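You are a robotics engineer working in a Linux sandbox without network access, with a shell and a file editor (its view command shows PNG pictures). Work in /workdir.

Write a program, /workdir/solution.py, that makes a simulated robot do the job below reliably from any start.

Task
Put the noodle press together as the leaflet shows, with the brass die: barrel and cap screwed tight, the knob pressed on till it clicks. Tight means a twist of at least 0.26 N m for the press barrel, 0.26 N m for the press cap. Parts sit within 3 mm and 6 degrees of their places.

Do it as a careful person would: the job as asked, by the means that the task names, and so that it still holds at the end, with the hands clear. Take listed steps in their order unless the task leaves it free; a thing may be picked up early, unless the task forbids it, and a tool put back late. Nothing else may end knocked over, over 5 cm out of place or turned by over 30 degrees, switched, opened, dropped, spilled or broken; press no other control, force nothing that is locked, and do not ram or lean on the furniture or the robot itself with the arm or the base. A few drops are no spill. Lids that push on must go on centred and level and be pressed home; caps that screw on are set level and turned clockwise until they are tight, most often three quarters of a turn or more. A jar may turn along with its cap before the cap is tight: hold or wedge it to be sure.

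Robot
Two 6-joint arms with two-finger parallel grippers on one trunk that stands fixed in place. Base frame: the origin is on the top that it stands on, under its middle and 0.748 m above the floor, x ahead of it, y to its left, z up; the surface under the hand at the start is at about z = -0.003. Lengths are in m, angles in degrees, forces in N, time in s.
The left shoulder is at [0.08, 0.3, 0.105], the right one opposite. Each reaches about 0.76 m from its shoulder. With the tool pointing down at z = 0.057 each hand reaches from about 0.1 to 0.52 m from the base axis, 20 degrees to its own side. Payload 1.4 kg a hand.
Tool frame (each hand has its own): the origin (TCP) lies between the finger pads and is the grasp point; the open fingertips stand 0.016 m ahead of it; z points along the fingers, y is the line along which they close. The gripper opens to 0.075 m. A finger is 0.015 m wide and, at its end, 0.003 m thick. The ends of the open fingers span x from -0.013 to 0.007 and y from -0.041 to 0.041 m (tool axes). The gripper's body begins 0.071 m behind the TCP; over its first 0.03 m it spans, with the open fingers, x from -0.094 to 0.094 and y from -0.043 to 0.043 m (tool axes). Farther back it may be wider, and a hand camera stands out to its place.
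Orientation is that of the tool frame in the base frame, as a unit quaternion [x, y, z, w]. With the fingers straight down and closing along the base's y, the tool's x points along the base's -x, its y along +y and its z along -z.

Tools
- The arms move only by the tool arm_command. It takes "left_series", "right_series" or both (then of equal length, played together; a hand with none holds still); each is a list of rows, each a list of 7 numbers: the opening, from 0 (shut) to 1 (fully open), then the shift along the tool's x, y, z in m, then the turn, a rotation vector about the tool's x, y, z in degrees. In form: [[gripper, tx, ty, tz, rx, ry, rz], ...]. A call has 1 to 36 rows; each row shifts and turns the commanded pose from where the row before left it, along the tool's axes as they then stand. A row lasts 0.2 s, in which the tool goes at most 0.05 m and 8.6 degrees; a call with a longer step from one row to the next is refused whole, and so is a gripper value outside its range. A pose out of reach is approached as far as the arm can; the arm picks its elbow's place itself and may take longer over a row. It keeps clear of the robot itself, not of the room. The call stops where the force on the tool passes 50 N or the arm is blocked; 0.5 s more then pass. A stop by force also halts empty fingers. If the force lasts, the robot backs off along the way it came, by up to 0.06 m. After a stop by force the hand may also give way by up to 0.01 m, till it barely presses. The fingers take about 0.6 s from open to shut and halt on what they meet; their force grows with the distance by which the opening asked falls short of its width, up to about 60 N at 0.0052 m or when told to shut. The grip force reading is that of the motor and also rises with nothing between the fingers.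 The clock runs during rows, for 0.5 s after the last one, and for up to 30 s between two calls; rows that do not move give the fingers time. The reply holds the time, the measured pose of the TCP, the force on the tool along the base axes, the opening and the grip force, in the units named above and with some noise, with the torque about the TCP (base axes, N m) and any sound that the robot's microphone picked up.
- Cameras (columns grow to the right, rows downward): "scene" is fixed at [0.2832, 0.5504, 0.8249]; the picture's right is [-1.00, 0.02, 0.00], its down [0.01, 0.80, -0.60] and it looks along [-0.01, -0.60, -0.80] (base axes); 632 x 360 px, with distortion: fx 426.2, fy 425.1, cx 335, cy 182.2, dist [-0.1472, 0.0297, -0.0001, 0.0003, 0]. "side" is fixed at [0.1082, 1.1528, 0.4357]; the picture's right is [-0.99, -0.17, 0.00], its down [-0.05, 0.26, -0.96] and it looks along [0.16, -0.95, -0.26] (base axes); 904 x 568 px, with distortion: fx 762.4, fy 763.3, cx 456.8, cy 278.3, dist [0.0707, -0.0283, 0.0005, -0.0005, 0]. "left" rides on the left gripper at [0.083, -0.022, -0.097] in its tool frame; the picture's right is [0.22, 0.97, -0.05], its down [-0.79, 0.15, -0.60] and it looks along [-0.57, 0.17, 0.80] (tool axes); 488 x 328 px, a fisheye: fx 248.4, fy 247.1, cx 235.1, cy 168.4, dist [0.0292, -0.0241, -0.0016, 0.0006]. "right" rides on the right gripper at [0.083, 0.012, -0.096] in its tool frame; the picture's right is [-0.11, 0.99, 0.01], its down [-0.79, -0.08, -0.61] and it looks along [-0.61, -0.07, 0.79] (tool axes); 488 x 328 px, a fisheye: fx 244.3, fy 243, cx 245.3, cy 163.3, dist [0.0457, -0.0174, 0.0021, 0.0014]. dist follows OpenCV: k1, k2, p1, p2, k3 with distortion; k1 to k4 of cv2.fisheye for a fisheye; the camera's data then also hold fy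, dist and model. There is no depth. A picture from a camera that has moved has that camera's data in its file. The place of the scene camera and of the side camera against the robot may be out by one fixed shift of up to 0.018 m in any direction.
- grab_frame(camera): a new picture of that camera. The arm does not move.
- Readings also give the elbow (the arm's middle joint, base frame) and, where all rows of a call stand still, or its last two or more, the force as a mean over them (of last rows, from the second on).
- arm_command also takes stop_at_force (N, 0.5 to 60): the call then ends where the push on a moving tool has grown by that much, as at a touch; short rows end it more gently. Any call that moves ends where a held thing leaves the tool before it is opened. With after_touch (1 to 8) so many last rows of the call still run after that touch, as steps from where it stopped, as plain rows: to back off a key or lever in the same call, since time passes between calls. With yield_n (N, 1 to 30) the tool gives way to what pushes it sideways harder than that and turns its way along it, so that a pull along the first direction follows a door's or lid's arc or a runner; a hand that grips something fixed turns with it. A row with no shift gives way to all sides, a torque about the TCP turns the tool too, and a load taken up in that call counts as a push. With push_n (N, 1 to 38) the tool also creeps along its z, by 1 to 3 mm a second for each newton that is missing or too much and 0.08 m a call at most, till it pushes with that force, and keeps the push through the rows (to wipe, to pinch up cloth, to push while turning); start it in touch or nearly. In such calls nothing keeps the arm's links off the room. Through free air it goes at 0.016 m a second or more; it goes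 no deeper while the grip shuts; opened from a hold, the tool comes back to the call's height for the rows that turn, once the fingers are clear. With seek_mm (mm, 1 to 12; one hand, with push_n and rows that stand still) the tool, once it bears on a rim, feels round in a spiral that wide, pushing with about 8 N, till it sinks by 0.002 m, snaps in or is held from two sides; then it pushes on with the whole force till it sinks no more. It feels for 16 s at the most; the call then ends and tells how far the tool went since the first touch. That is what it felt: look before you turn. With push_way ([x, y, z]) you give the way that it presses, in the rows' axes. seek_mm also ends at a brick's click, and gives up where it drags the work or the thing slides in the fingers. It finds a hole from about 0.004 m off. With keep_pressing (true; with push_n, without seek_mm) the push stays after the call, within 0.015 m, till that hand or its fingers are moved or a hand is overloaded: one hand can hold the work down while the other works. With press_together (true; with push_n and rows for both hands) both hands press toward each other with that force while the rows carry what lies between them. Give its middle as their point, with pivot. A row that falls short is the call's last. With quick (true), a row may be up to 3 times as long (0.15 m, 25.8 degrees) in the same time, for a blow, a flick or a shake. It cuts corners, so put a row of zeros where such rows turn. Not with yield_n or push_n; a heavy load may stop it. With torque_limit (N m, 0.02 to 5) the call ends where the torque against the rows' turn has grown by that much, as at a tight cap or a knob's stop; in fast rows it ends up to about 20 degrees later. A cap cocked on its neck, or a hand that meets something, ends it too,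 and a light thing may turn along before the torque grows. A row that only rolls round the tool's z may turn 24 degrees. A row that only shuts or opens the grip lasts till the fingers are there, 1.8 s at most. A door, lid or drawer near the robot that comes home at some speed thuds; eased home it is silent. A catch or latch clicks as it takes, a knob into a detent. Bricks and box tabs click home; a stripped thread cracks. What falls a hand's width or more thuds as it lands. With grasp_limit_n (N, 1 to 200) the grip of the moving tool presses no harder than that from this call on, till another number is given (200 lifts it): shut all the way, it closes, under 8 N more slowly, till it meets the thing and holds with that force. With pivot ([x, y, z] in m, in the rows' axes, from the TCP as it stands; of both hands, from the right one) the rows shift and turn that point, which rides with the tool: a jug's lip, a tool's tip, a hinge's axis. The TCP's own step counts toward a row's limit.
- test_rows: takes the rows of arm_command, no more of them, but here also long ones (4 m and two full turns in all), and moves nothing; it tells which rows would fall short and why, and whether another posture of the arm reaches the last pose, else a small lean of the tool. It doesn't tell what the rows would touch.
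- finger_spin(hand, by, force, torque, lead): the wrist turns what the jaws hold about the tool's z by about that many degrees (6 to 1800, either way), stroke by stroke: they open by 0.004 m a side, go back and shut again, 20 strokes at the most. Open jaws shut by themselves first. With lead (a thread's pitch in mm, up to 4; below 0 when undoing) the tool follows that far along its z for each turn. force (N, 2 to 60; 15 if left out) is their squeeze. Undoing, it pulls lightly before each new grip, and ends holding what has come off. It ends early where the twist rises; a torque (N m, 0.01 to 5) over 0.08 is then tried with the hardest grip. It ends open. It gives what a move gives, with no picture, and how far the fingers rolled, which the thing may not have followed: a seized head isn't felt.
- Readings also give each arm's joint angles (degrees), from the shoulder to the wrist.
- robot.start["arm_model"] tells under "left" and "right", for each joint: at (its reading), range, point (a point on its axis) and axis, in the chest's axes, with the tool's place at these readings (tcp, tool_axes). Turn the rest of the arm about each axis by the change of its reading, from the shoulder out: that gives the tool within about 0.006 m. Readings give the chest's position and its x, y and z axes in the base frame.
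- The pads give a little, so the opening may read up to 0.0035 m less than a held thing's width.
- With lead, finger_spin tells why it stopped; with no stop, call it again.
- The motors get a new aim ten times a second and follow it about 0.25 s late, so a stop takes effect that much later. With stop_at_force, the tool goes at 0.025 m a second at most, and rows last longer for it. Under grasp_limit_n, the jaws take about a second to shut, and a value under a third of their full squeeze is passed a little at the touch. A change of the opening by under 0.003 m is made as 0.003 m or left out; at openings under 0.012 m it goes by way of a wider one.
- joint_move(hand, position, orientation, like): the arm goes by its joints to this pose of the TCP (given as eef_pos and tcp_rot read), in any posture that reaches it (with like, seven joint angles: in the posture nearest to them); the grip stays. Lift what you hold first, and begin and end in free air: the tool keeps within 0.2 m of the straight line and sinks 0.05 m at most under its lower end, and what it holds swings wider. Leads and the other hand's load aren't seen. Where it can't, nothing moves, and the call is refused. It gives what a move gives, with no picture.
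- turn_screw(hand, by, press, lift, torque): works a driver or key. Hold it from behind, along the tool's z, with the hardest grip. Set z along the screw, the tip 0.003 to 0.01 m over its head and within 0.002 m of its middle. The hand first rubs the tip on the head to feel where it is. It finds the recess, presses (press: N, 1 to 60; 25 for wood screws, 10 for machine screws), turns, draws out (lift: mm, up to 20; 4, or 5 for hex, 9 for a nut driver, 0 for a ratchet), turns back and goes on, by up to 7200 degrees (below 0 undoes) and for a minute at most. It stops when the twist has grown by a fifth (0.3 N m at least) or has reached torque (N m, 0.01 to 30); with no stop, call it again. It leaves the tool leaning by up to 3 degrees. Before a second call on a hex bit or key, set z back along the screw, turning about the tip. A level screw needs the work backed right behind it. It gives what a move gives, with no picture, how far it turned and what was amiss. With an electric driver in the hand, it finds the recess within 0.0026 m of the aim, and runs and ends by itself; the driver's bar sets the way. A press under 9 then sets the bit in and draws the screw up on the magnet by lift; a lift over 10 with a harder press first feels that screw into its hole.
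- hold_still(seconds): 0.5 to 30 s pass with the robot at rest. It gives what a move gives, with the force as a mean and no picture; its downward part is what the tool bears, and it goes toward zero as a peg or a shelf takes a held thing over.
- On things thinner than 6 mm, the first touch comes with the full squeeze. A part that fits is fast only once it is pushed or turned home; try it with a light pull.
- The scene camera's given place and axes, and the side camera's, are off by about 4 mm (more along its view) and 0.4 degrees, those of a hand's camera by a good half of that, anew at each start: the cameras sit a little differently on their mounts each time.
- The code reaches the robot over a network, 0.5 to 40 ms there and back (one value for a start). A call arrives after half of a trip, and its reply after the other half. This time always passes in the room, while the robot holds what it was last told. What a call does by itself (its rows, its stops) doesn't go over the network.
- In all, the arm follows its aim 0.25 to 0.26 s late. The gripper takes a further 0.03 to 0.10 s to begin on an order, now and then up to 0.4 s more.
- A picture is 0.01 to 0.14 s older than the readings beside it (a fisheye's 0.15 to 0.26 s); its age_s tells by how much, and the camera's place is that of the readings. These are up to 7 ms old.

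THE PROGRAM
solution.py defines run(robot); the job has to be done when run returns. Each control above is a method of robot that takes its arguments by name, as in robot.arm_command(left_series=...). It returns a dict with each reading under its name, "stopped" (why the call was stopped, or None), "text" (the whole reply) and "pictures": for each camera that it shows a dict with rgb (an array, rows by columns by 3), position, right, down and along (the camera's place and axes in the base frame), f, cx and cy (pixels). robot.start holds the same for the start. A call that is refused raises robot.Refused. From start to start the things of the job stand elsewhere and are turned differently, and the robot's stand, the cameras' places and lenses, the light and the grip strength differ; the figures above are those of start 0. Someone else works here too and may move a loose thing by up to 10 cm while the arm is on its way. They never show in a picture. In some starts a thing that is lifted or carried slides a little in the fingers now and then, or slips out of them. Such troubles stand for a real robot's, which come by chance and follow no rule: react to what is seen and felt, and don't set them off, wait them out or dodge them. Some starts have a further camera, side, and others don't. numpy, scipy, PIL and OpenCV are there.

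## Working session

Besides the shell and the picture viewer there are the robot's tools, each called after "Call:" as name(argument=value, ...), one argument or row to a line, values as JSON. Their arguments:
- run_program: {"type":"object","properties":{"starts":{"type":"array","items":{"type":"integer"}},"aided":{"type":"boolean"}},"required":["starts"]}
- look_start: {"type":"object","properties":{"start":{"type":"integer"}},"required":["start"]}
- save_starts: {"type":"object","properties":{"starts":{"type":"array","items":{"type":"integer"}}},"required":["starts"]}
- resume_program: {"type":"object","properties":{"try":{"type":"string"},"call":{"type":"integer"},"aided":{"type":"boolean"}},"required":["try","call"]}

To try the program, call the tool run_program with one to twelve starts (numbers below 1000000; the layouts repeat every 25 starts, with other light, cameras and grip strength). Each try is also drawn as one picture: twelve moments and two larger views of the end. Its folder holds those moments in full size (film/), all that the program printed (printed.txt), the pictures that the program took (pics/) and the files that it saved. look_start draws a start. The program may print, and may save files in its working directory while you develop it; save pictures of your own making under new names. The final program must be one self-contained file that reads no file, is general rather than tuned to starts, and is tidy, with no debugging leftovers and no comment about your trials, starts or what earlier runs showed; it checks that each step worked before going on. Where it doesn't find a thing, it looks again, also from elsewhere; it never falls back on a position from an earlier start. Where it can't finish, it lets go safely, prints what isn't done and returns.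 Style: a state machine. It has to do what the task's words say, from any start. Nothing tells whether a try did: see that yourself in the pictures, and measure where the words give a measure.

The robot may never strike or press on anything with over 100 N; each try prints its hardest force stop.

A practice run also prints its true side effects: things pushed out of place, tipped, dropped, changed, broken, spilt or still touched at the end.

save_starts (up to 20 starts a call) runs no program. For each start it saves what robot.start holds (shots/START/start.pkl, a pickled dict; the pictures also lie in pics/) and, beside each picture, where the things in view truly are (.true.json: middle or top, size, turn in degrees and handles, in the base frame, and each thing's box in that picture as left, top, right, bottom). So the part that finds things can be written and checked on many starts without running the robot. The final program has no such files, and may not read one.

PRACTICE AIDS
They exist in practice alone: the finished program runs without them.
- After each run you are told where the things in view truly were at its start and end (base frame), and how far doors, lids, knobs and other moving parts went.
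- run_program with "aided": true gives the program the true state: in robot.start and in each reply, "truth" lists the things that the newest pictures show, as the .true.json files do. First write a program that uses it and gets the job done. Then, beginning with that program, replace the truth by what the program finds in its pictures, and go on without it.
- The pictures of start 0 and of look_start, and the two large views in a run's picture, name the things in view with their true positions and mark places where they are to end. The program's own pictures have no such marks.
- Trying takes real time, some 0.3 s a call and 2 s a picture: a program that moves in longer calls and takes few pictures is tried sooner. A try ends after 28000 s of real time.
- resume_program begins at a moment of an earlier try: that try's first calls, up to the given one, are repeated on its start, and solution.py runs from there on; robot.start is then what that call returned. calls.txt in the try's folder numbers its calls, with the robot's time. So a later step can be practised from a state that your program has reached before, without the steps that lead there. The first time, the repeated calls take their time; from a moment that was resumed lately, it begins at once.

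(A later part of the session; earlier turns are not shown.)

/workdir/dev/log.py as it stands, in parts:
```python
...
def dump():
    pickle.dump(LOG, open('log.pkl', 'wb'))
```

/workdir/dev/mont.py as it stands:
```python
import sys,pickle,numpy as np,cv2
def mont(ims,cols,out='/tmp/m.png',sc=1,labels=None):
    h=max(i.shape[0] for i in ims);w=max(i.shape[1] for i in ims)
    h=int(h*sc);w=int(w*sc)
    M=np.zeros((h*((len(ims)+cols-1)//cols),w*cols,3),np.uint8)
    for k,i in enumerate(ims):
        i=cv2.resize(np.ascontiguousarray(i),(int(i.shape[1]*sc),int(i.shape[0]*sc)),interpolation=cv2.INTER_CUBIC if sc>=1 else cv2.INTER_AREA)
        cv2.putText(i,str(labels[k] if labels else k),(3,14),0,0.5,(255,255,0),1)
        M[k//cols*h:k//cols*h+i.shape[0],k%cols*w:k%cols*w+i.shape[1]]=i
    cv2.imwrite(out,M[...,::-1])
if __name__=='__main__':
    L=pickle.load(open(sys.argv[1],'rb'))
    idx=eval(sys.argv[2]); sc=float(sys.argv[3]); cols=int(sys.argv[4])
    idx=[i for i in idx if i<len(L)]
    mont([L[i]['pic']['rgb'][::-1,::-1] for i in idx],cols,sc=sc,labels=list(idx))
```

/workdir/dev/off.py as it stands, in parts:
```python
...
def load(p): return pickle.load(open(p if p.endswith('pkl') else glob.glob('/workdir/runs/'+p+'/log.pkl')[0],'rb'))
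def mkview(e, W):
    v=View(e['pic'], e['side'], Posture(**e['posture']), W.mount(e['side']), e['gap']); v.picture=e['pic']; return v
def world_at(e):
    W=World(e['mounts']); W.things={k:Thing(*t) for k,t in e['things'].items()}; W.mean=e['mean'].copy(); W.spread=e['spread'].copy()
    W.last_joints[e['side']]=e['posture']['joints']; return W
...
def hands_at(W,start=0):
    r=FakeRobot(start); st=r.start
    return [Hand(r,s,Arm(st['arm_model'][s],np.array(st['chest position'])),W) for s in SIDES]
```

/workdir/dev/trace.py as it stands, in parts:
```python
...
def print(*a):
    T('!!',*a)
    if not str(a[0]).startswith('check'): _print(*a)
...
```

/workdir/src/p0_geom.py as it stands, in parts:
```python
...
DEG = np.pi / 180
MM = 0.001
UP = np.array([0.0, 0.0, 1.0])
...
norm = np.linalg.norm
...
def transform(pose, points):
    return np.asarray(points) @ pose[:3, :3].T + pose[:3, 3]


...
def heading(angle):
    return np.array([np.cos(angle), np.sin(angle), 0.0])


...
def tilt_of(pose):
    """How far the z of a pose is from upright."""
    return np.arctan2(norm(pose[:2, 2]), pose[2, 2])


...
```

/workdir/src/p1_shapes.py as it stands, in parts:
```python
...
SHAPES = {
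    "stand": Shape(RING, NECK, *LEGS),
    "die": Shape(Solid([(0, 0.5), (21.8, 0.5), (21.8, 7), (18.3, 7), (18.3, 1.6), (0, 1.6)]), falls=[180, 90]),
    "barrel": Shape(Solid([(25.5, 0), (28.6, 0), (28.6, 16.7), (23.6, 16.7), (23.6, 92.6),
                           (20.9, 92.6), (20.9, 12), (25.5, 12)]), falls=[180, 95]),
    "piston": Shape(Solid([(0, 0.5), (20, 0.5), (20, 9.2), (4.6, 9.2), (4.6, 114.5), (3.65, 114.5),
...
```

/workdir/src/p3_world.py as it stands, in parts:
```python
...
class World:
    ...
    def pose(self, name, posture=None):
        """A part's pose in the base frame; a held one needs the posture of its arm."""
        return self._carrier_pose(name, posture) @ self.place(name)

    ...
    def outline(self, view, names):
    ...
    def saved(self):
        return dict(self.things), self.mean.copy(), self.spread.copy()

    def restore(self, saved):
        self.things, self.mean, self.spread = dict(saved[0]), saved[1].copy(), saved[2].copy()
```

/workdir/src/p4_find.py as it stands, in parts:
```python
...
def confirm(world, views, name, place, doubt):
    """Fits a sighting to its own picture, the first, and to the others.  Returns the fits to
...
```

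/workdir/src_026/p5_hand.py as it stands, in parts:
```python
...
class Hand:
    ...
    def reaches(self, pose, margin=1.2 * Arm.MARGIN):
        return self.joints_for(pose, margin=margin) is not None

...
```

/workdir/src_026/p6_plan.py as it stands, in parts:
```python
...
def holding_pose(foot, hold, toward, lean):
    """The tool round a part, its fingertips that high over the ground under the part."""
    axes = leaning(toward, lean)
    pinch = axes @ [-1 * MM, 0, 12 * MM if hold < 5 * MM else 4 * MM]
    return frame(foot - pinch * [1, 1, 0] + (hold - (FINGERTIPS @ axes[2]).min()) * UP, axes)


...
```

View /tmp/m.png

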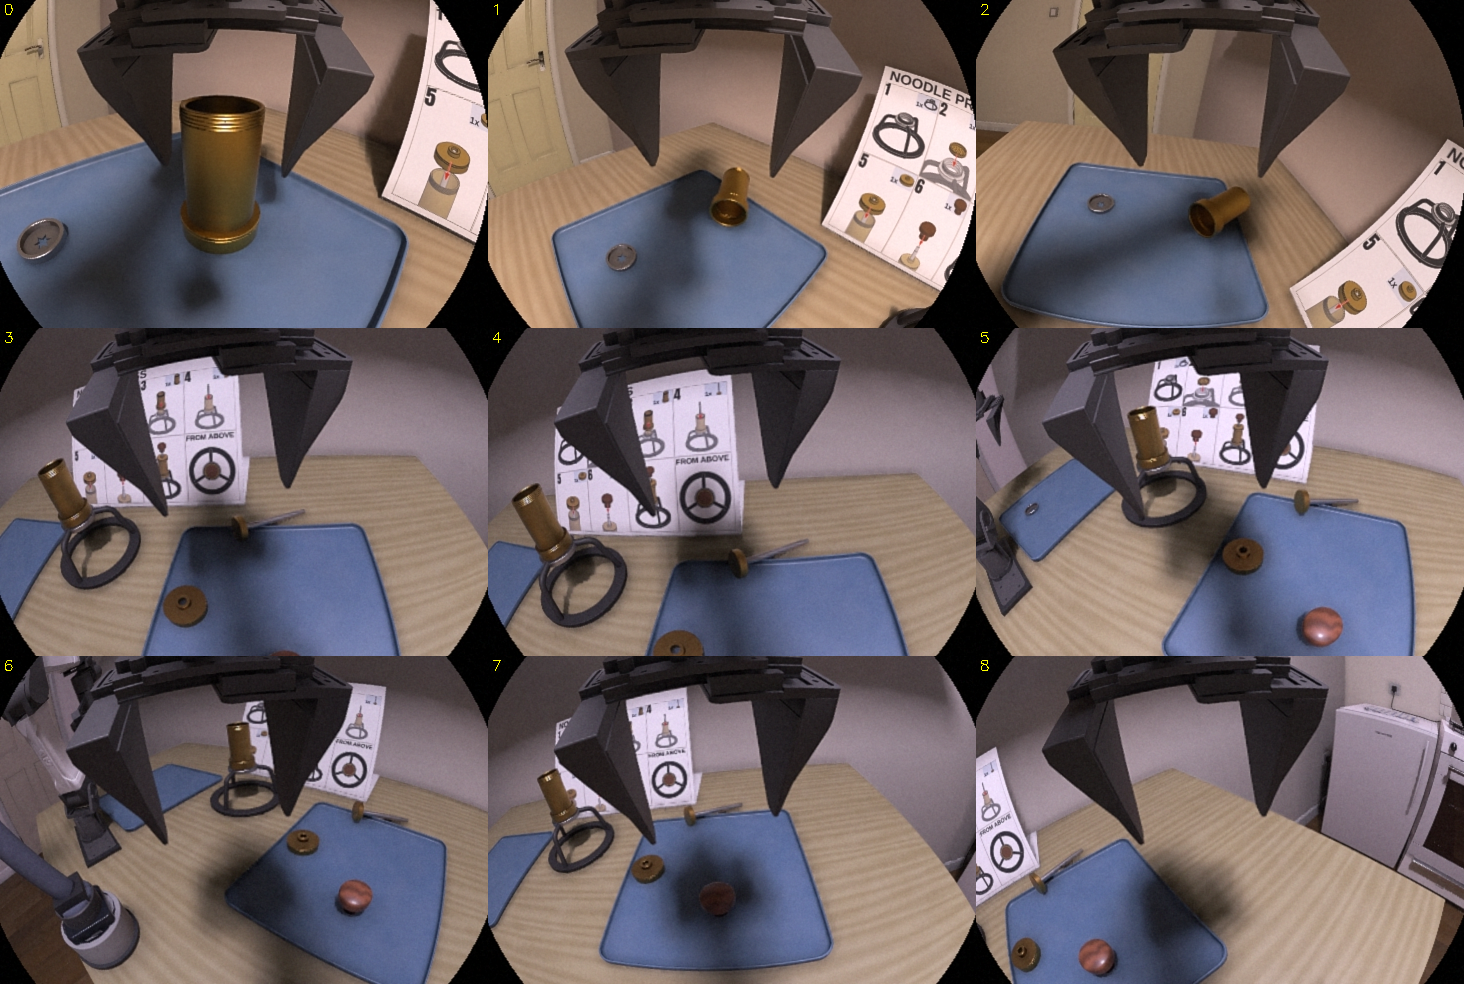

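```bash
cd /workdir/dev && ls /tmp/seen.pkl; cat > t16.py <<'E'
from off import *
import os
from multiprocessing import Pool
cv2.setNumThreads(1)
FIRM=[0.1,0.1,0.3*MM,0,0,0]; LOOSE=[0.1,0.1,3*MM,6*DEG,6*DEG,10*DEG]
def work(r):
    d,seen,dt=r; name=d['name']; sh=SHAPES[name]
    L=load(d['run']); W=world_at(L[d['b']-1]); views=[mkview(e,W) for e in L[d['a']:d['b']]]
    c=np.array(d['t']['centre'][:2]); before=W.saved(); out=[]
    for tilt,v in seen.items():
        for s,p,i in v[:4]:
            if s<.45: continue
            for doubt in ([LOOSE] if np.sin(tilt)>.5 else [FIRM,LOOSE]):
                W.restore(before); t0=time.time()
                fits=confirm(W,[views[i]]+[x for j,x in enumerate(views) if j!=i],name,p,doubt)
                if fits:
                    P=W.pose(name)
                    out.append(dict(tilt=tilt/DEG,s=s,loose=doubt is LOOSE,dist=1e3*norm(transform(P,UP*sh.height/2*W.size)[:2]-c),t=tilt_of(P)/DEG,fits=[(f.quality,f.share,f.merit,*f.inner) for f in fits],state=W.saved(),dt=time.time()-t0))
    return d,out
if __name__=='__main__':
    R=pickle.load(open('/tmp/seen.pkl','rb'))
    with Pool(2) as p: O=p.map(work,R,1)
    pickle.dump(O,open('/tmp/conf.pkl','wb'))
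E
time python3 t16.py
cat > t17.py <<'E'
from off import *
O=pickle.load(open('/tmp/conf.pkl','rb'))
for d,out in sorted(O,key=lambda r:(r[0]['name'],r[0]['t']['tilt'])):
    if d['name'] not in sys.argv[1:]: continue
    print(d['run'],d['name'],d['t']['tilt'])
    keep={}
    for o in out:
        o['m']=sum(f[2] for f in o['fits']); k=(o['tilt'],o['loose'],round(o['dist']/25))
        if k not in keep or keep[k]['m']<o['m']: keep[k]=o
    for o in sorted(keep.values(),key=lambda o:-o['m'])[:4]:
        print('    %3.0f%s t=%3.0f d=%3.0f s=%.2f M=%4.0f '%(o['tilt'],'L' if o['loose'] else ' ',o['t'],o['dist'],o['s'],o['m']),' '.join('%.2f/%.2f(%d)'%(f[0],np.minimum(f[3]/.35,1)[~f[4]].mean() if (~f[4]).any() else -1,(~f[4]).sum()) for f in o['fits']))
E
python3 t17.py die cap
```

```text
/tmp/seen.pkl
028_start10 cap 0
      0  t=  0 d=  4 s=0.84 M= 222  0.83/0.88(36) 0.81/0.90(36) 0.79/0.98(36)
      0L t=  1 d=  4 s=0.80 M= 221  0.82/0.91(36) 0.83/0.89(36) 0.77/0.98(36)
    180L t=179 d=  4 s=0.75 M= 187  0.68/0.42(64) 0.67/0.36(64) 0.66/0.36(64)
028_start13 cap 0
      0L t=  0 d= 15 s=0.80 M= 214  0.87/0.83(36) 0.86/0.82(36) 0.81/0.91(36)
      0  t=  0 d= 14 s=0.85 M= 213  0.79/0.91(36) 0.86/0.83(36) 0.87/0.82(36)
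    180L t=178 d= 14 s=0.71 M= 196  0.76/0.50(60) 0.75/0.44(60) 0.70/0.61(58)
    180  t=180 d= 14 s=0.78 M= 189  0.75/0.49(60) 0.74/0.54(58) 0.66/0.63(58)
028_start9 cap 0
      0L t=  0 d=  7 s=0.83 M= 242  0.85/0.96(41) 0.87/0.83(41) 0.80/0.98(40)
      0  t=  0 d=  7 s=0.81 M= 241  0.79/0.98(40) 0.86/0.95(41) 0.86/0.82(41)
    180L t=178 d=  8 s=0.82 M= 187  0.67/0.26(64) 0.73/0.30(66) 0.74/0.22(67)
    180  t=180 d=  8 s=0.77 M= 128  0.75/0.32(67) 0.74/0.27(69)
028_start6 cap 167
    180  t=180 d=  3 s=0.69 M= 184  0.70/0.71(62) 0.75/0.56(66) 0.73/0.41(66)
    180L t=170 d=  7 s=0.67 M= 175  0.86/0.62(56) 0.74/0.80(48) 0.67/0.54(57)
      0L t= 12 d=  5 s=0.59 M= 157  0.74/0.67(38) 0.68/0.65(40) 0.71/0.57(40)
     90L t=121 d=  1 s=0.63 M= 116  0.83/0.64(64) 0.69/0.46(69)
028_start0 cap 180
    180L t=178 d=  9 s=0.71 M= 118  0.81/0.83(55) 0.73/0.69(50)
    180  t=180 d= 11 s=0.66 M= 115  0.74/0.72(50) 0.80/0.82(55)
      0L t=  7 d=  8 s=0.62 M=  87  0.69/0.57(31) 0.72/0.56(36)
028_start18 cap 180
    180L t=178 d=  6 s=0.79 M= 138  0.76/0.92(60) 0.66/0.92(60)
      0L t=  2 d=  7 s=0.69 M= 117  0.73/0.61(36) 0.73/0.67(36)
      0  t=  0 d=  8 s=0.73 M= 114  0.74/0.67(36) 0.71/0.60(36)
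    180L t=173 d=576 s=0.59 M= 104  0.68/0.52(58) 0.81/0.66(58)
028_start3 cap 180
    180L t=177 d=  6 s=0.84 M= 142  0.80/0.92(49) 0.84/0.96(60)
    180  t=180 d=  4 s=0.80 M= 140  0.83/0.96(58) 0.74/0.93(50)
      0L t=  3 d=  8 s=0.69 M= 103  0.82/0.76(30) 0.70/0.72(36)
      0  t=  0 d= 11 s=0.69 M= 103  0.85/0.75(31) 0.71/0.72(36)
027_start0 die 0
      0L t=  3 d=  8 s=0.74 M= 164  0.78/0.56(44) 0.88/0.49(44) 0.82/0.72(44)
      0  t=  0 d=  8 s=0.74 M= 158  0.74/0.64(44) 0.89/0.52(44) 0.77/0.75(44)
    180L t=176 d=  8 s=0.89 M= 132  1.00/0.66(16) 0.99/0.58(16) 0.95/0.89(16)
    180  t=180 d=  9 s=0.89 M= 127  0.90/0.89(16) 0.97/0.61(16) 1.00/0.66(16)
027_start10 die 0
      0L t=  3 d=  7 s=0.79 M= 166  0.84/0.39(44) 0.85/0.38(44) 0.87/0.47(44)
      0  t=  0 d=  7 s=0.79 M= 161  0.83/0.51(44) 0.83/0.37(44) 0.85/0.40(44)
    180L t=178 d=  7 s=0.90 M= 135  1.00/0.38(16) 1.00/0.38(16) 1.00/0.38(16)
    180  t=180 d=  7 s=0.86 M= 133  1.00/0.39(16) 1.00/0.42(16) 1.00/0.52(16)
027_start15 die 0
      0L t=  1 d= 13 s=0.70 M= 181  0.89/0.71(44) 0.81/0.74(44) 0.86/0.84(44)
      0  t=  0 d= 13 s=0.75 M= 180  0.86/0.83(44) 0.83/0.72(44) 0.83/0.75(44)
    180  t=180 d= 13 s=0.75 M= 134  0.93/1.00(16) 0.96/0.83(16) 0.97/0.94(16)
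    180L t=180 d= 13 s=0.80 M= 133  0.95/0.82(16) 0.94/1.00(16) 0.97/0.94(16)
027_start2 die 0
      0L t=  0 d=  7 s=0.78 M= 182  0.95/0.74(44) 0.93/0.53(44) 0.87/0.68(44)
      0  t=  0 d=  7 s=0.83 M= 181  0.85/0.69(44) 0.92/0.78(44) 0.90/0.52(44)
    180  t=180 d=  7 s=0.88 M= 132  0.98/0.96(16) 0.98/0.56(16) 0.99/0.43(16)
    180L t=180 d=  7 s=0.85 M= 131  0.99/0.50(16) 1.00/0.53(16) 0.98/0.96(16)
027_start20 die 0
      0L t=  3 d=  6 s=0.81 M= 184  0.91/0.91(44) 0.87/0.82(44) 0.92/0.85(44)
      0  t=  0 d=  6 s=0.84 M= 182  0.91/0.85(44) 0.86/0.91(44) 0.86/0.83(44)
    180L t=176 d=  6 s=0.83 M= 125  0.92/0.96(16) 0.87/0.97(16) 0.97/0.94(16)
    180  t=180 d=  6 s=0.76 M= 120  0.86/1.00(16) 0.83/0.95(16) 0.96/0.94(16)
027_start3 die 0
      0L t=  2 d=  2 s=0.80 M= 172  0.91/0.62(44) 0.87/0.55(44) 0.80/0.67(44)
      0  t=  0 d=  2 s=0.80 M= 170  0.93/0.60(44) 0.87/0.58(44) 0.86/0.65(44)
    180L t=177 d=  2 s=0.89 M= 134  1.00/0.75(16) 0.98/0.88(16) 0.88/0.94(16)
    180  t=180 d=  3 s=0.89 M= 129  0.99/0.65(16) 0.99/0.77(16) 0.87/0.94(16)
027_start6 die 0
      0L t=  3 d=  7 s=0.80 M= 147  0.79/0.38(46) 0.76/0.39(46) 0.73/0.49(46)
      0  t=  0 d=  6 s=0.80 M= 136  0.76/0.38(46) 0.76/0.38(48) 0.74/0.48(46)
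    180L t=176 d=  6 s=0.84 M= 124  0.93/0.57(16) 0.95/0.39(16) 0.91/0.46(16)
    180  t=180 d=  6 s=0.87 M= 114  0.92/0.45(16) 0.93/0.43(16) 0.89/0.59(16)
027_start9 die 0
      0L t=  3 d=  9 s=0.82 M= 169  0.84/0.81(44) 0.83/0.68(44) 0.88/0.72(44)
      0  t=  0 d=  9 s=0.82 M= 164  0.80/0.84(44) 0.80/0.67(44) 0.88/0.80(44)
    180L t=175 d=  9 s=0.83 M= 125  0.93/0.85(16) 0.92/0.94(16) 0.96/0.82(16)
    180  t=180 d=  8 s=0.83 M= 117  0.89/0.86(16) 0.85/0.96(16) 0.92/0.86(16)
027_start13 die 168
      0L t= 11 d= 13 s=0.70 M= 142  0.77/0.45(44) 0.77/0.39(44) 0.72/0.46(44)
    180L t=168 d= 13 s=0.81 M= 125  0.91/0.95(16) 0.90/0.79(16) 0.90/0.97(16)
      0  t=  0 d= 14 s=0.70 M= 123  0.77/0.38(44) 0.66/0.44(44) 0.78/0.33(44)
    180  t=180 d= 14 s=0.81 M=  99  0.88/0.63(16) 0.75/0.86(16) 0.93/0.39(16)
027_start18 die 180
      0L t=  2 d=  9 s=0.76 M= 155  0.83/0.48(44) 0.83/0.44(44) 0.79/0.40(42)
      0  t=  0 d=  5 s=0.76 M= 149  0.81/0.47(44) 0.82/0.42(44) 0.73/0.43(44)
    180L t=178 d=  9 s=0.81 M= 133  0.96/1.00(16) 0.96/0.88(16) 1.00/1.00(14)
    180  t=180 d=  6 s=0.81 M= 129  0.95/0.90(16) 0.95/0.94(16) 0.89/1.00(16)
026_start206 die 180
     90L t= 84 d=404 s=0.78 M=  55  0.97/1.00(16) 0.90/1.00(7)
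      0  t=  0 d=  3 s=0.75 M=  49  0.79/0.47(48)
      0L t=  9 d=  4 s=0.75 M=  49  0.90/0.42(45)
    180L t=176 d=  5 s=0.85 M=  45  1.00/0.99(16)
real	1m34.248s
user	3m6.696s
sys	0m0.386s
```

```bash
cd /workdir/dev && cat > t18.py <<'E'
from off import *
O=pickle.load(open('/tmp/conf.pkl','rb'))
ims=[];lab=[]
for d,out in sorted(O,key=lambda r:(r[0]['name'],r[0]['t']['tilt'])):
    if d['name']!=sys.argv[1]: continue
    L=load(d['run']); W=world_at(L[d['b']-1]); views=[mkview(e,W) for e in L[d['a']:d['b']]]
    o=max([o for o in out if o['dist']<30],key=lambda o:sum(f[2] for f in o['fits']),default=None)
    if not o: continue
    W.restore(o['state'])
    for v in views:
        P=W.outline(v,[d['name']]).pixels
        if len(P):
            c=P.mean(0); im=cv2.getRectSubPix(np.asarray(v.picture['rgb'],np.uint8),(64,64),tuple(c)); ims.append(im[::-1,::-1]); lab.append('%s %d'%(d['run'][-7:],d['t']['tilt']))
mont(ims,9,sc=2.6,labels=lab)
E
python3 t18.py die; python3 t17.py barrel piston knob
```

```text
027_start13 barrel 0
      0L t=  0 d= 11 s=0.88 M= 298  0.93/0.66(75) 0.90/0.70(76) 0.87/0.71(76)
      0  t=  0 d= 11 s=0.87 M= 297  0.91/0.71(76) 0.93/0.66(76) 0.87/0.70(76)
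027_start2 barrel 0
      0L t=  1 d=  9 s=0.88 M= 304  0.92/0.64(76) 0.91/0.74(76) 0.91/0.63(76)
      0  t=  0 d= 10 s=0.88 M= 301  0.91/0.73(76) 0.93/0.65(76) 0.91/0.63(76)
027_start20 barrel 0
      0L t=  1 d=  5 s=0.91 M= 314  0.95/0.66(73) 0.92/0.65(77) 0.93/0.64(78)
      0  t=  0 d=  6 s=0.93 M= 311  0.92/0.65(78) 0.92/0.64(77) 0.95/0.70(73)
027_start18 barrel 94
     95L t= 94 d=  6 s=0.60 M= 247  0.76/0.77(42) 0.72/0.64(38) 0.89/0.85(72)
027_start9 barrel 94
     95L t= 94 d= 11 s=0.81 M= 193  0.86/0.83(72) 0.83/0.53(74)
027_start15 barrel 98
     95L t= 96 d= 14 s=0.79 M= 290  0.94/0.66(76) 0.83/0.83(62) 0.78/0.99(40)
027_start6 barrel 98
     95L t= 97 d=  6 s=0.77 M= 243  0.91/0.84(60) 0.93/0.69(48) 0.73/-1.00(0)
027_start0 barrel 101
     95L t=101 d= 12 s=0.68 M= 253  0.83/0.62(76) 0.83/0.60(62) 0.72/0.75(78)
027_start10 barrel 151
    180L t=158 d=  3 s=0.48 M=  98  0.66/0.44(70) 0.67/0.19(17)
028_start0 knob 64
     65L t= 66 d=  4 s=0.52 M=  96  0.88/0.30(20) 0.95/0.28(20)
028_start6 knob 64
    180L t=169 d=  1 s=0.75 M=  44  0.87/0.23(20)
     65L t= 64 d=  4 s=0.85 M=  43  0.98/-1.00(0)
      0L t=  9 d=  1 s=0.76 M=  42  0.99/-1.00(0)
     90L t= 97 d=  6 s=0.66 M=  38  0.70/0.27(20)
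028_start10 knob 66
     65L t= 67 d=  2 s=0.66 M= 111  0.78/0.40(20) 0.77/0.29(20) 0.74/0.15(8)
028_start13 knob 91
028_start18 knob 180
    180L t=178 d=  9 s=0.57 M=  93  0.85/0.50(20) 0.82/0.45(20)
    180  t=180 d=  7 s=0.72 M=  87  0.80/0.43(20) 0.84/0.49(20)
028_start9 knob 180
    180L t=180 d=  5 s=0.69 M= 147  0.79/0.48(20) 0.91/0.54(20) 0.77/0.48(20)
    180  t=180 d=  6 s=0.67 M= 142  0.76/0.49(20) 0.79/0.48(20) 0.91/0.53(20)
      0L t=  6 d= 16 s=0.57 M=  61  0.67/-1.00(0) 0.71/-1.00(0)
     65L t= 64 d=  4 s=0.66 M=  55  0.70/-1.00(0) 0.78/-1.00(0)
028_start0 piston 0
      0L t=  1 d=  7 s=0.88 M= 309  0.96/0.76(28) 0.92/0.67(28) 0.88/0.62(28)
      0  t=  0 d=  7 s=0.84 M= 308  0.92/0.70(28) 0.87/0.61(28) 0.96/0.75(28)
     98L t= 93 d=501 s=0.66 M=  63  0.68/0.33(28)
028_start10 piston 0
      0  t=  0 d=  3 s=0.82 M= 317  0.96/0.71(28) 0.90/0.69(26) 0.94/0.78(28)
      0L t=  0 d=  2 s=0.82 M= 316  0.94/0.76(28) 0.91/0.65(26) 0.95/0.73(28)
028_start9 piston 0
      0L t=  0 d=  6 s=0.80 M= 351  0.87/0.74(28) 0.91/0.68(28) 0.92/0.76(28)
      0  t=  0 d=  6 s=0.80 M= 349  0.86/0.73(28) 0.92/0.66(28) 0.92/0.73(28)
028_start2 piston 42
028_start3 piston 98
     98L t= 97 d=  2 s=0.68 M= 147  0.68/0.60(22) 0.94/0.37(24)
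028_start6 piston 98
028_start13 piston 100
     98L t= 99 d= 15 s=0.76 M= 210  0.88/0.78(14) 0.86/0.81(14) 0.84/0.71(14)
028_start18 piston 100
```

View /tmp/m.png

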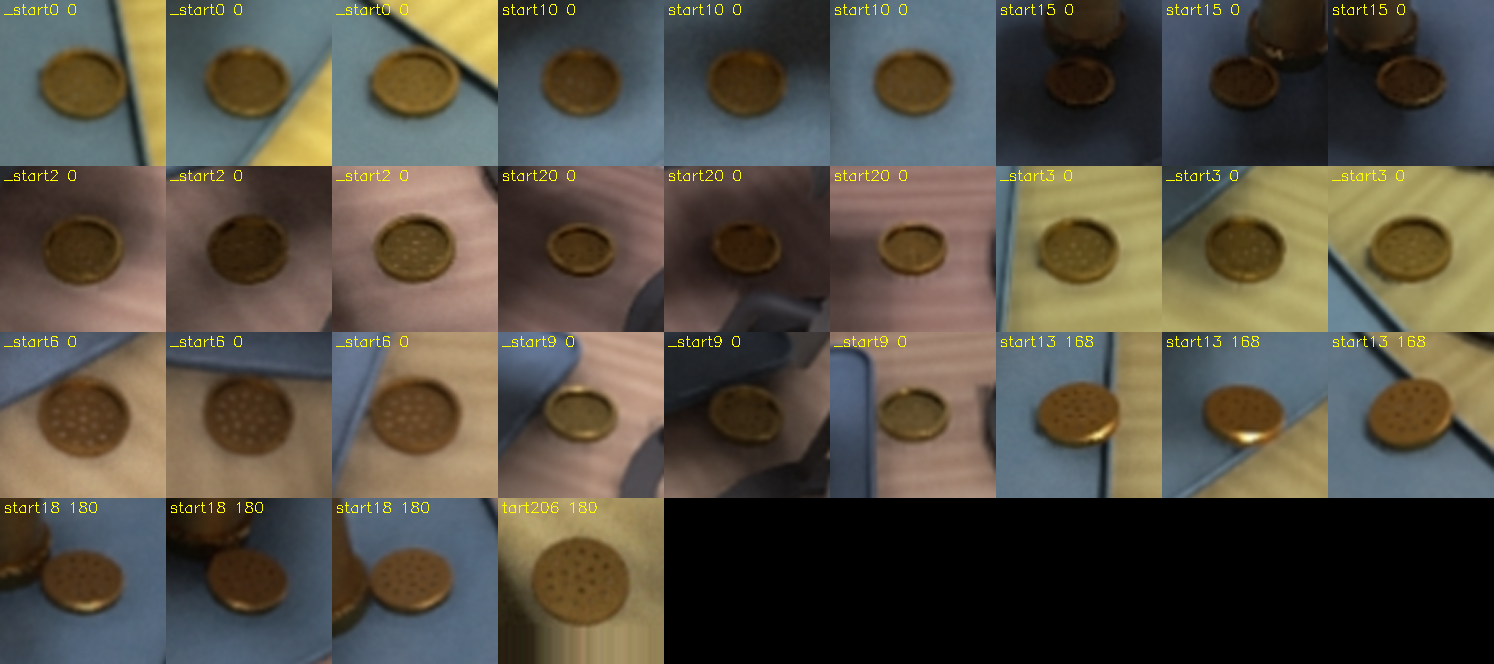

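```bash
cd /workdir/dev && cat > t19.py <<'E'
from off import *
O=pickle.load(open('/tmp/conf.pkl','rb'))
for d,out in sorted(O,key=lambda r:(r[0]['name'],r[0]['t']['tilt'])):
    if d['name']!='die': continue
    o=max([o for o in out if o['dist']<30 and o['tilt']==0 and o['loose']],key=lambda o:sum(f[2] for f in o['fits']),default=None)
    print(d['run'],d['t']['tilt'])
    for f in o['fits'][:2]:
        print('    ',''.join((' 123456789' if ou else ' abcdefghi')[int(min(t,.99)*10)] for t,ou in zip(f[3],f[4])))
E
python3 t19.py
```

```text
027_start0 0
     99987623877899996888     edg989513668899997755gdi  hge  3    afedbaa         22 3  afhhfeeceac  
     98859787468989988879 ccfgadh888689998768676779hfd   ac3765                   64 14  egcgcfdaee  
027_start10 0
     99999797789999998888     bfi988878997899767989hgc     676              bb     1126  dghebdcbga  
     98999886679999995778     aeg663678898887998899hhc     542      d     a  gg    5266  ce cfc   aa 
027_start15 0
     79898126797768888716hefeffeg478599778773369899edhgiggh7778888hhgaceb ch         43bbd bha hf    
     789999 1999887977989ihhhiehh997586661755898989fc   ihi    685iigebebcccaa      635 bcga chhfhg  
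027_start2 0
     99999863687998995688ca c aag745588887588687576gd   d e3357898giiiiihha agg 2 22472caeefgdedccg f
     89999953889899993799fc   agh517653688987799988hfc     88866 8eiih     a     331326  dd ec cibbda
027_start20 0
     99898986  7799893228effhhgcb612266566544567999hghiihgc8774565cddeefggeihhfg55574 2a affffegegbaa
     887899  311   882989ghigiiei987532778443344935ihdgffgg6677647cfgg   fhgecec1335444c ad e diec  a
027_start3 0
     99999997532677898976ehee adh999999998898998424e ccccdd895366     a aa    ad35 1113 ehgfeeaacbe  
     79888877799898889759af  abff688999999993844477ifa ebbd7575          df aba   2  54 ahhhgc  ahge 
027_start6 0
     87788888888899988799    befg89877871689 22 978igca      345        f    aa      321  egd    cgge  
     99898898889989998988     cfi9999999888764   837hfb     1212         bce          121  fhhhf a  cda 
027_start9 0
     898999771 2367988679ffgb  ad795568762332214799hihhihfd785364  bcbcddfhfgifd6  22 1  fhfehiiihe  
     8985774251 66 482489ihefhgcb894111344677897899hffggggh112672  bfgcig   e    44324    da add b cc
027_start13 168
     5  14887 39889888826gcghdahi974348999988899887ghgggfff58931         a            3 ab    ab     
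        496418998896 2478abef  ac579999999988888768gfgdgecc572651       abbaa        23              
027_start18 180
     99899976567988897713deehecff689899898997923754fiiihddd9934                      48    a b cb    
     999999923 9998999367fehhgcgc689998987965787889ehihhecf8476 1       a            26     b        
026_start206 180
     24467884429888hiihiii799889999798888853831ghfi433    c       ab      268834aa  b c e a     a
```

```bash
cd /workdir/dev && cat > t20.py <<'E'
from off import *
R=pickle.load(open('/tmp/seen.pkl','rb'))
ims=[];lab=[]
for d,seen,dt in R:
    if (d['run'],d['name']) in [('028_start2','piston'),('028_start6','piston'),('028_start18','piston'),('028_start13','knob')]:
        L=load(d['run'])
        for e in L[d['a']:d['b']]: ims.append(np.asarray(e['pic']['rgb'],np.uint8)[::-1,::-1]); lab.append(d['run']+d['name'])
mont(ims,3,labels=lab)
E
python3 t20.py
```

```text
(no output)
```

View /tmp/m.png

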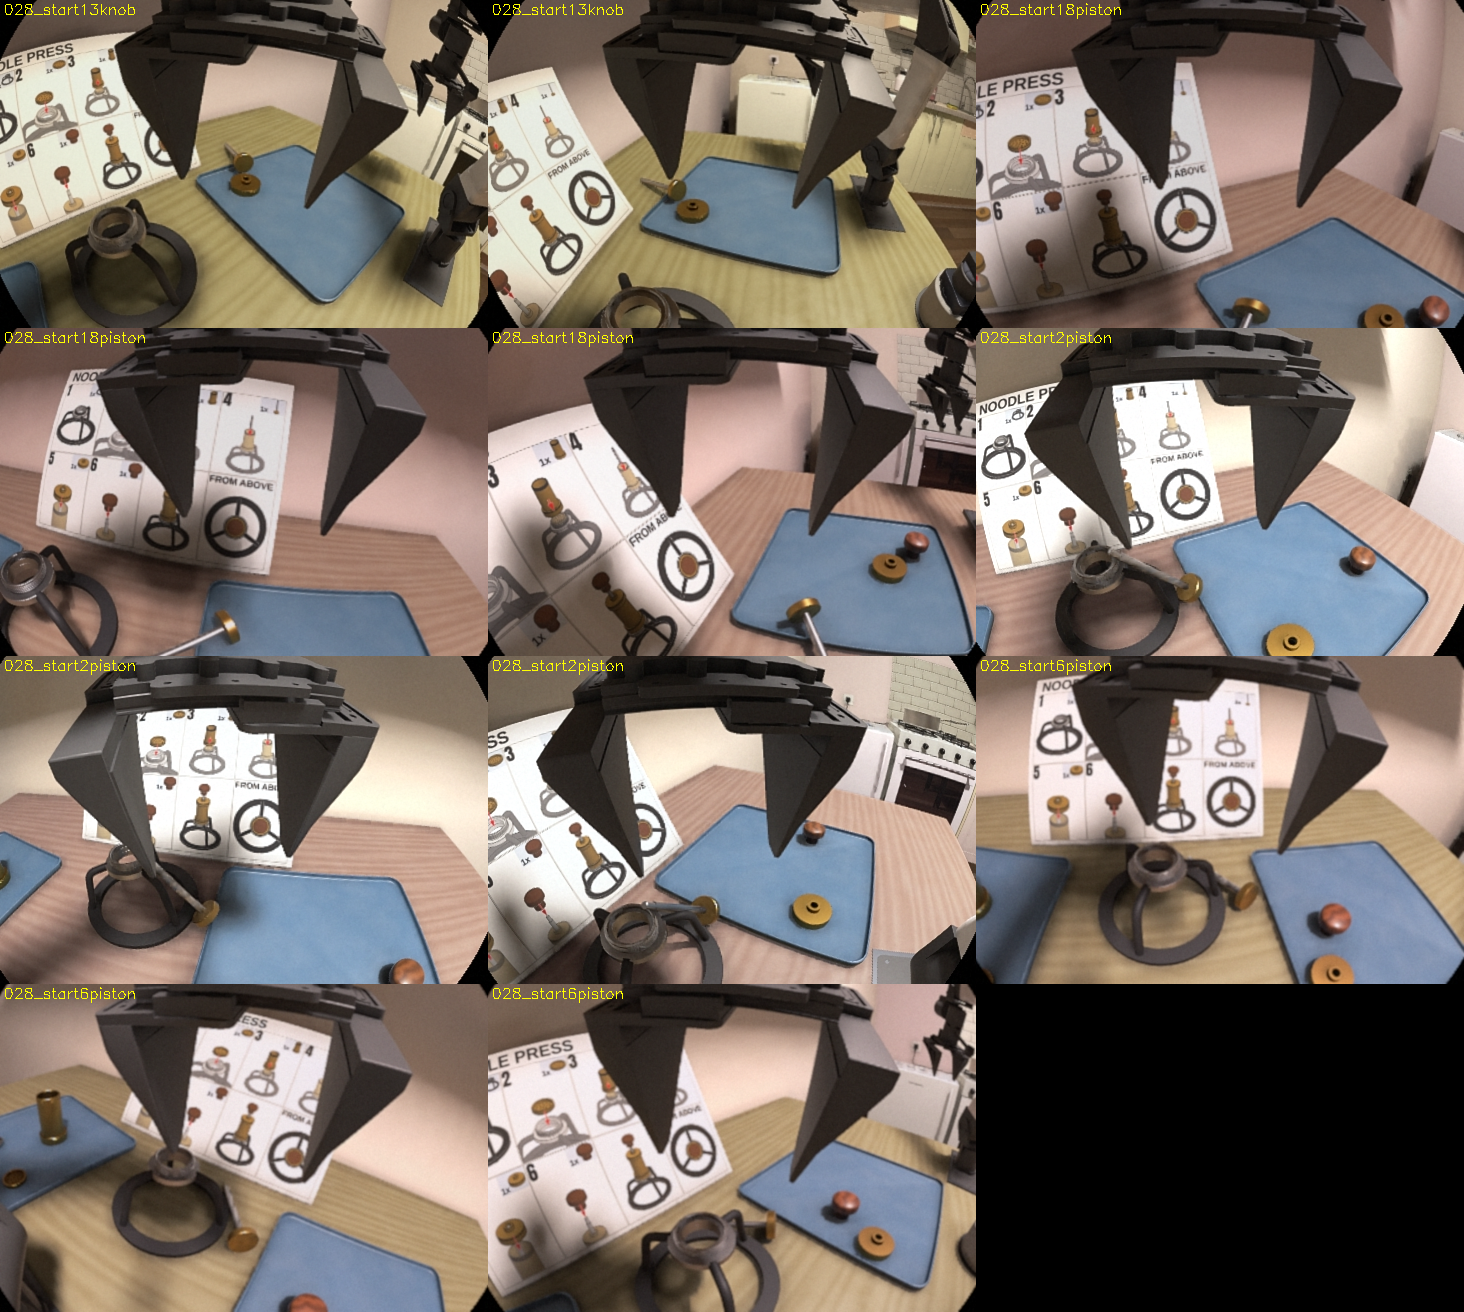

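```bash
cd /workdir/dev && cat > t21.py <<'E'
from off import *
L=load('026_start206'); W=world_at(L[20]); W.mean[:]=0
h=hands_at(W)[0]
print(h.arm.foot,h.arm.low/DEG,h.arm.high/DEG)
t0=time.time();n=0
for hold in (0.005,0.085):
  print('hold',hold)
  for r in (.15,.2,.25,.3,.35,.4,.45,.5,.55,.6):
    row=[]
    for sw in (0,30,60,75,90,105,120,150,180):
        foot=h.arm.foot+r*heading(0)
        ok=[l for l in range(-64,90,4) if h.reaches(holding_pose(foot,hold,sw*DEG,l*DEG),4*DEG) and h.reaches(holding_pose(foot,hold+.03,sw*DEG,l*DEG),4*DEG)]; n+=50
        row.append('%3d..%3d'%(ok[0],ok[-1]) if ok else '   --   ')
    print(r,' | '.join(row))
print((time.time()-t0)/n)
E
python3 t21.py
```

```text
[0.06 0.3  0.  ] [-148.  -88.    2.  -88.    2. -118.] [173. 118. 175.  88. 178. 118.]
hold 0.005
0.15 -52.. 48 | -56.. 68 | -64.. 56 | -64.. 44 | -64.. 36 | -64.. 24 | -64.. 12 | -64..-16 |    --   
0.2 -40.. 56 | -44.. 72 | -60.. 64 | -64.. 52 | -64.. 40 | -64.. 28 | -64.. 12 | -64..-32 |    --   
0.25 -32.. 60 | -36.. 72 | -52.. 76 | -64.. 60 | -64.. 48 | -64.. 32 | -64.. 12 |    --    |    --   
0.3 -24.. 68 | -28.. 80 | -44.. 84 | -56.. 68 | -64.. 52 | -64.. 32 | -64.. 12 |    --    |    --   
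0.35 -16.. 76 | -20.. 80 | -32.. 88 | -48.. 72 | -64.. 56 | -64.. 36 | -64.. 12 |    --    |    --   
0.4  -8.. 80 | -12.. 84 | -20.. 88 | -36.. 76 | -60.. 56 | -64.. 36 | -64.. 12 |    --    |    --   
0.45   0.. 84 |   0.. 88 |  -8.. 88 | -16.. 80 | -48.. 48 | -64.. 24 | -64.. 12 |    --    |    --   
0.5  12.. 88 |  12.. 88 |  12.. 88 |  16.. 80 |    --    | -64..  4 | -64..  4 |    --    |    --   
0.55  24.. 88 |  24.. 88 |  36.. 88 |    --    |    --    |    --    | -64..-16 |    --    |    --   
0.6  36.. 88 |  36.. 88 |  60.. 88 |    --    |    --    |    --    | -64..-44 |    --    |    --   
hold 0.085
0.15 -20.. 60 | -20.. 64 | -28.. 48 | -36.. 36 | -44.. 28 | -64.. 20 | -64.. 12 | -64..-16 |    --   
0.2 -16.. 68 | -20.. 88 | -28.. 64 | -40.. 52 | -52.. 40 | -64.. 28 | -64.. 12 | -64..-32 |    --   
0.25 -12.. 80 | -16.. 84 | -24.. 76 | -36.. 60 | -56.. 44 | -64.. 28 | -64.. 12 |    --    |    --   
0.3  -8.. 80 | -12.. 88 | -20.. 84 | -32.. 68 | -52.. 44 | -64.. 28 | -64.. 12 |    --    |    --   
0.35  -4.. 88 |  -4.. 88 | -12.. 88 | -24.. 72 | -48.. 44 | -64.. 24 | -64.. 12 |    --    |    --   
0.4   4.. 88 |   4.. 88 |   0.. 88 |  -8.. 72 | -36.. 32 | -64.. 12 | -64..  8 |    --    |    --   
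0.45  12.. 88 |  12.. 88 |  12.. 88 |  20.. 72 |    --    | -64.. -4 | -64..  0 |    --    |    --   
0.5  20.. 88 |  24.. 88 |  32.. 88 |    --    |    --    | -64..-36 | -64..-16 |    --    |    --   
0.55  32.. 88 |  36.. 88 |  52.. 88 |    --    |    --    |    --    | -64..-32 |    --    |    --   
0.6  40.. 88 |  44.. 88 |  68.. 88 |    --    |    --    |    --    | -64..-56 |    --    |    --   
0.003133134577009413
```

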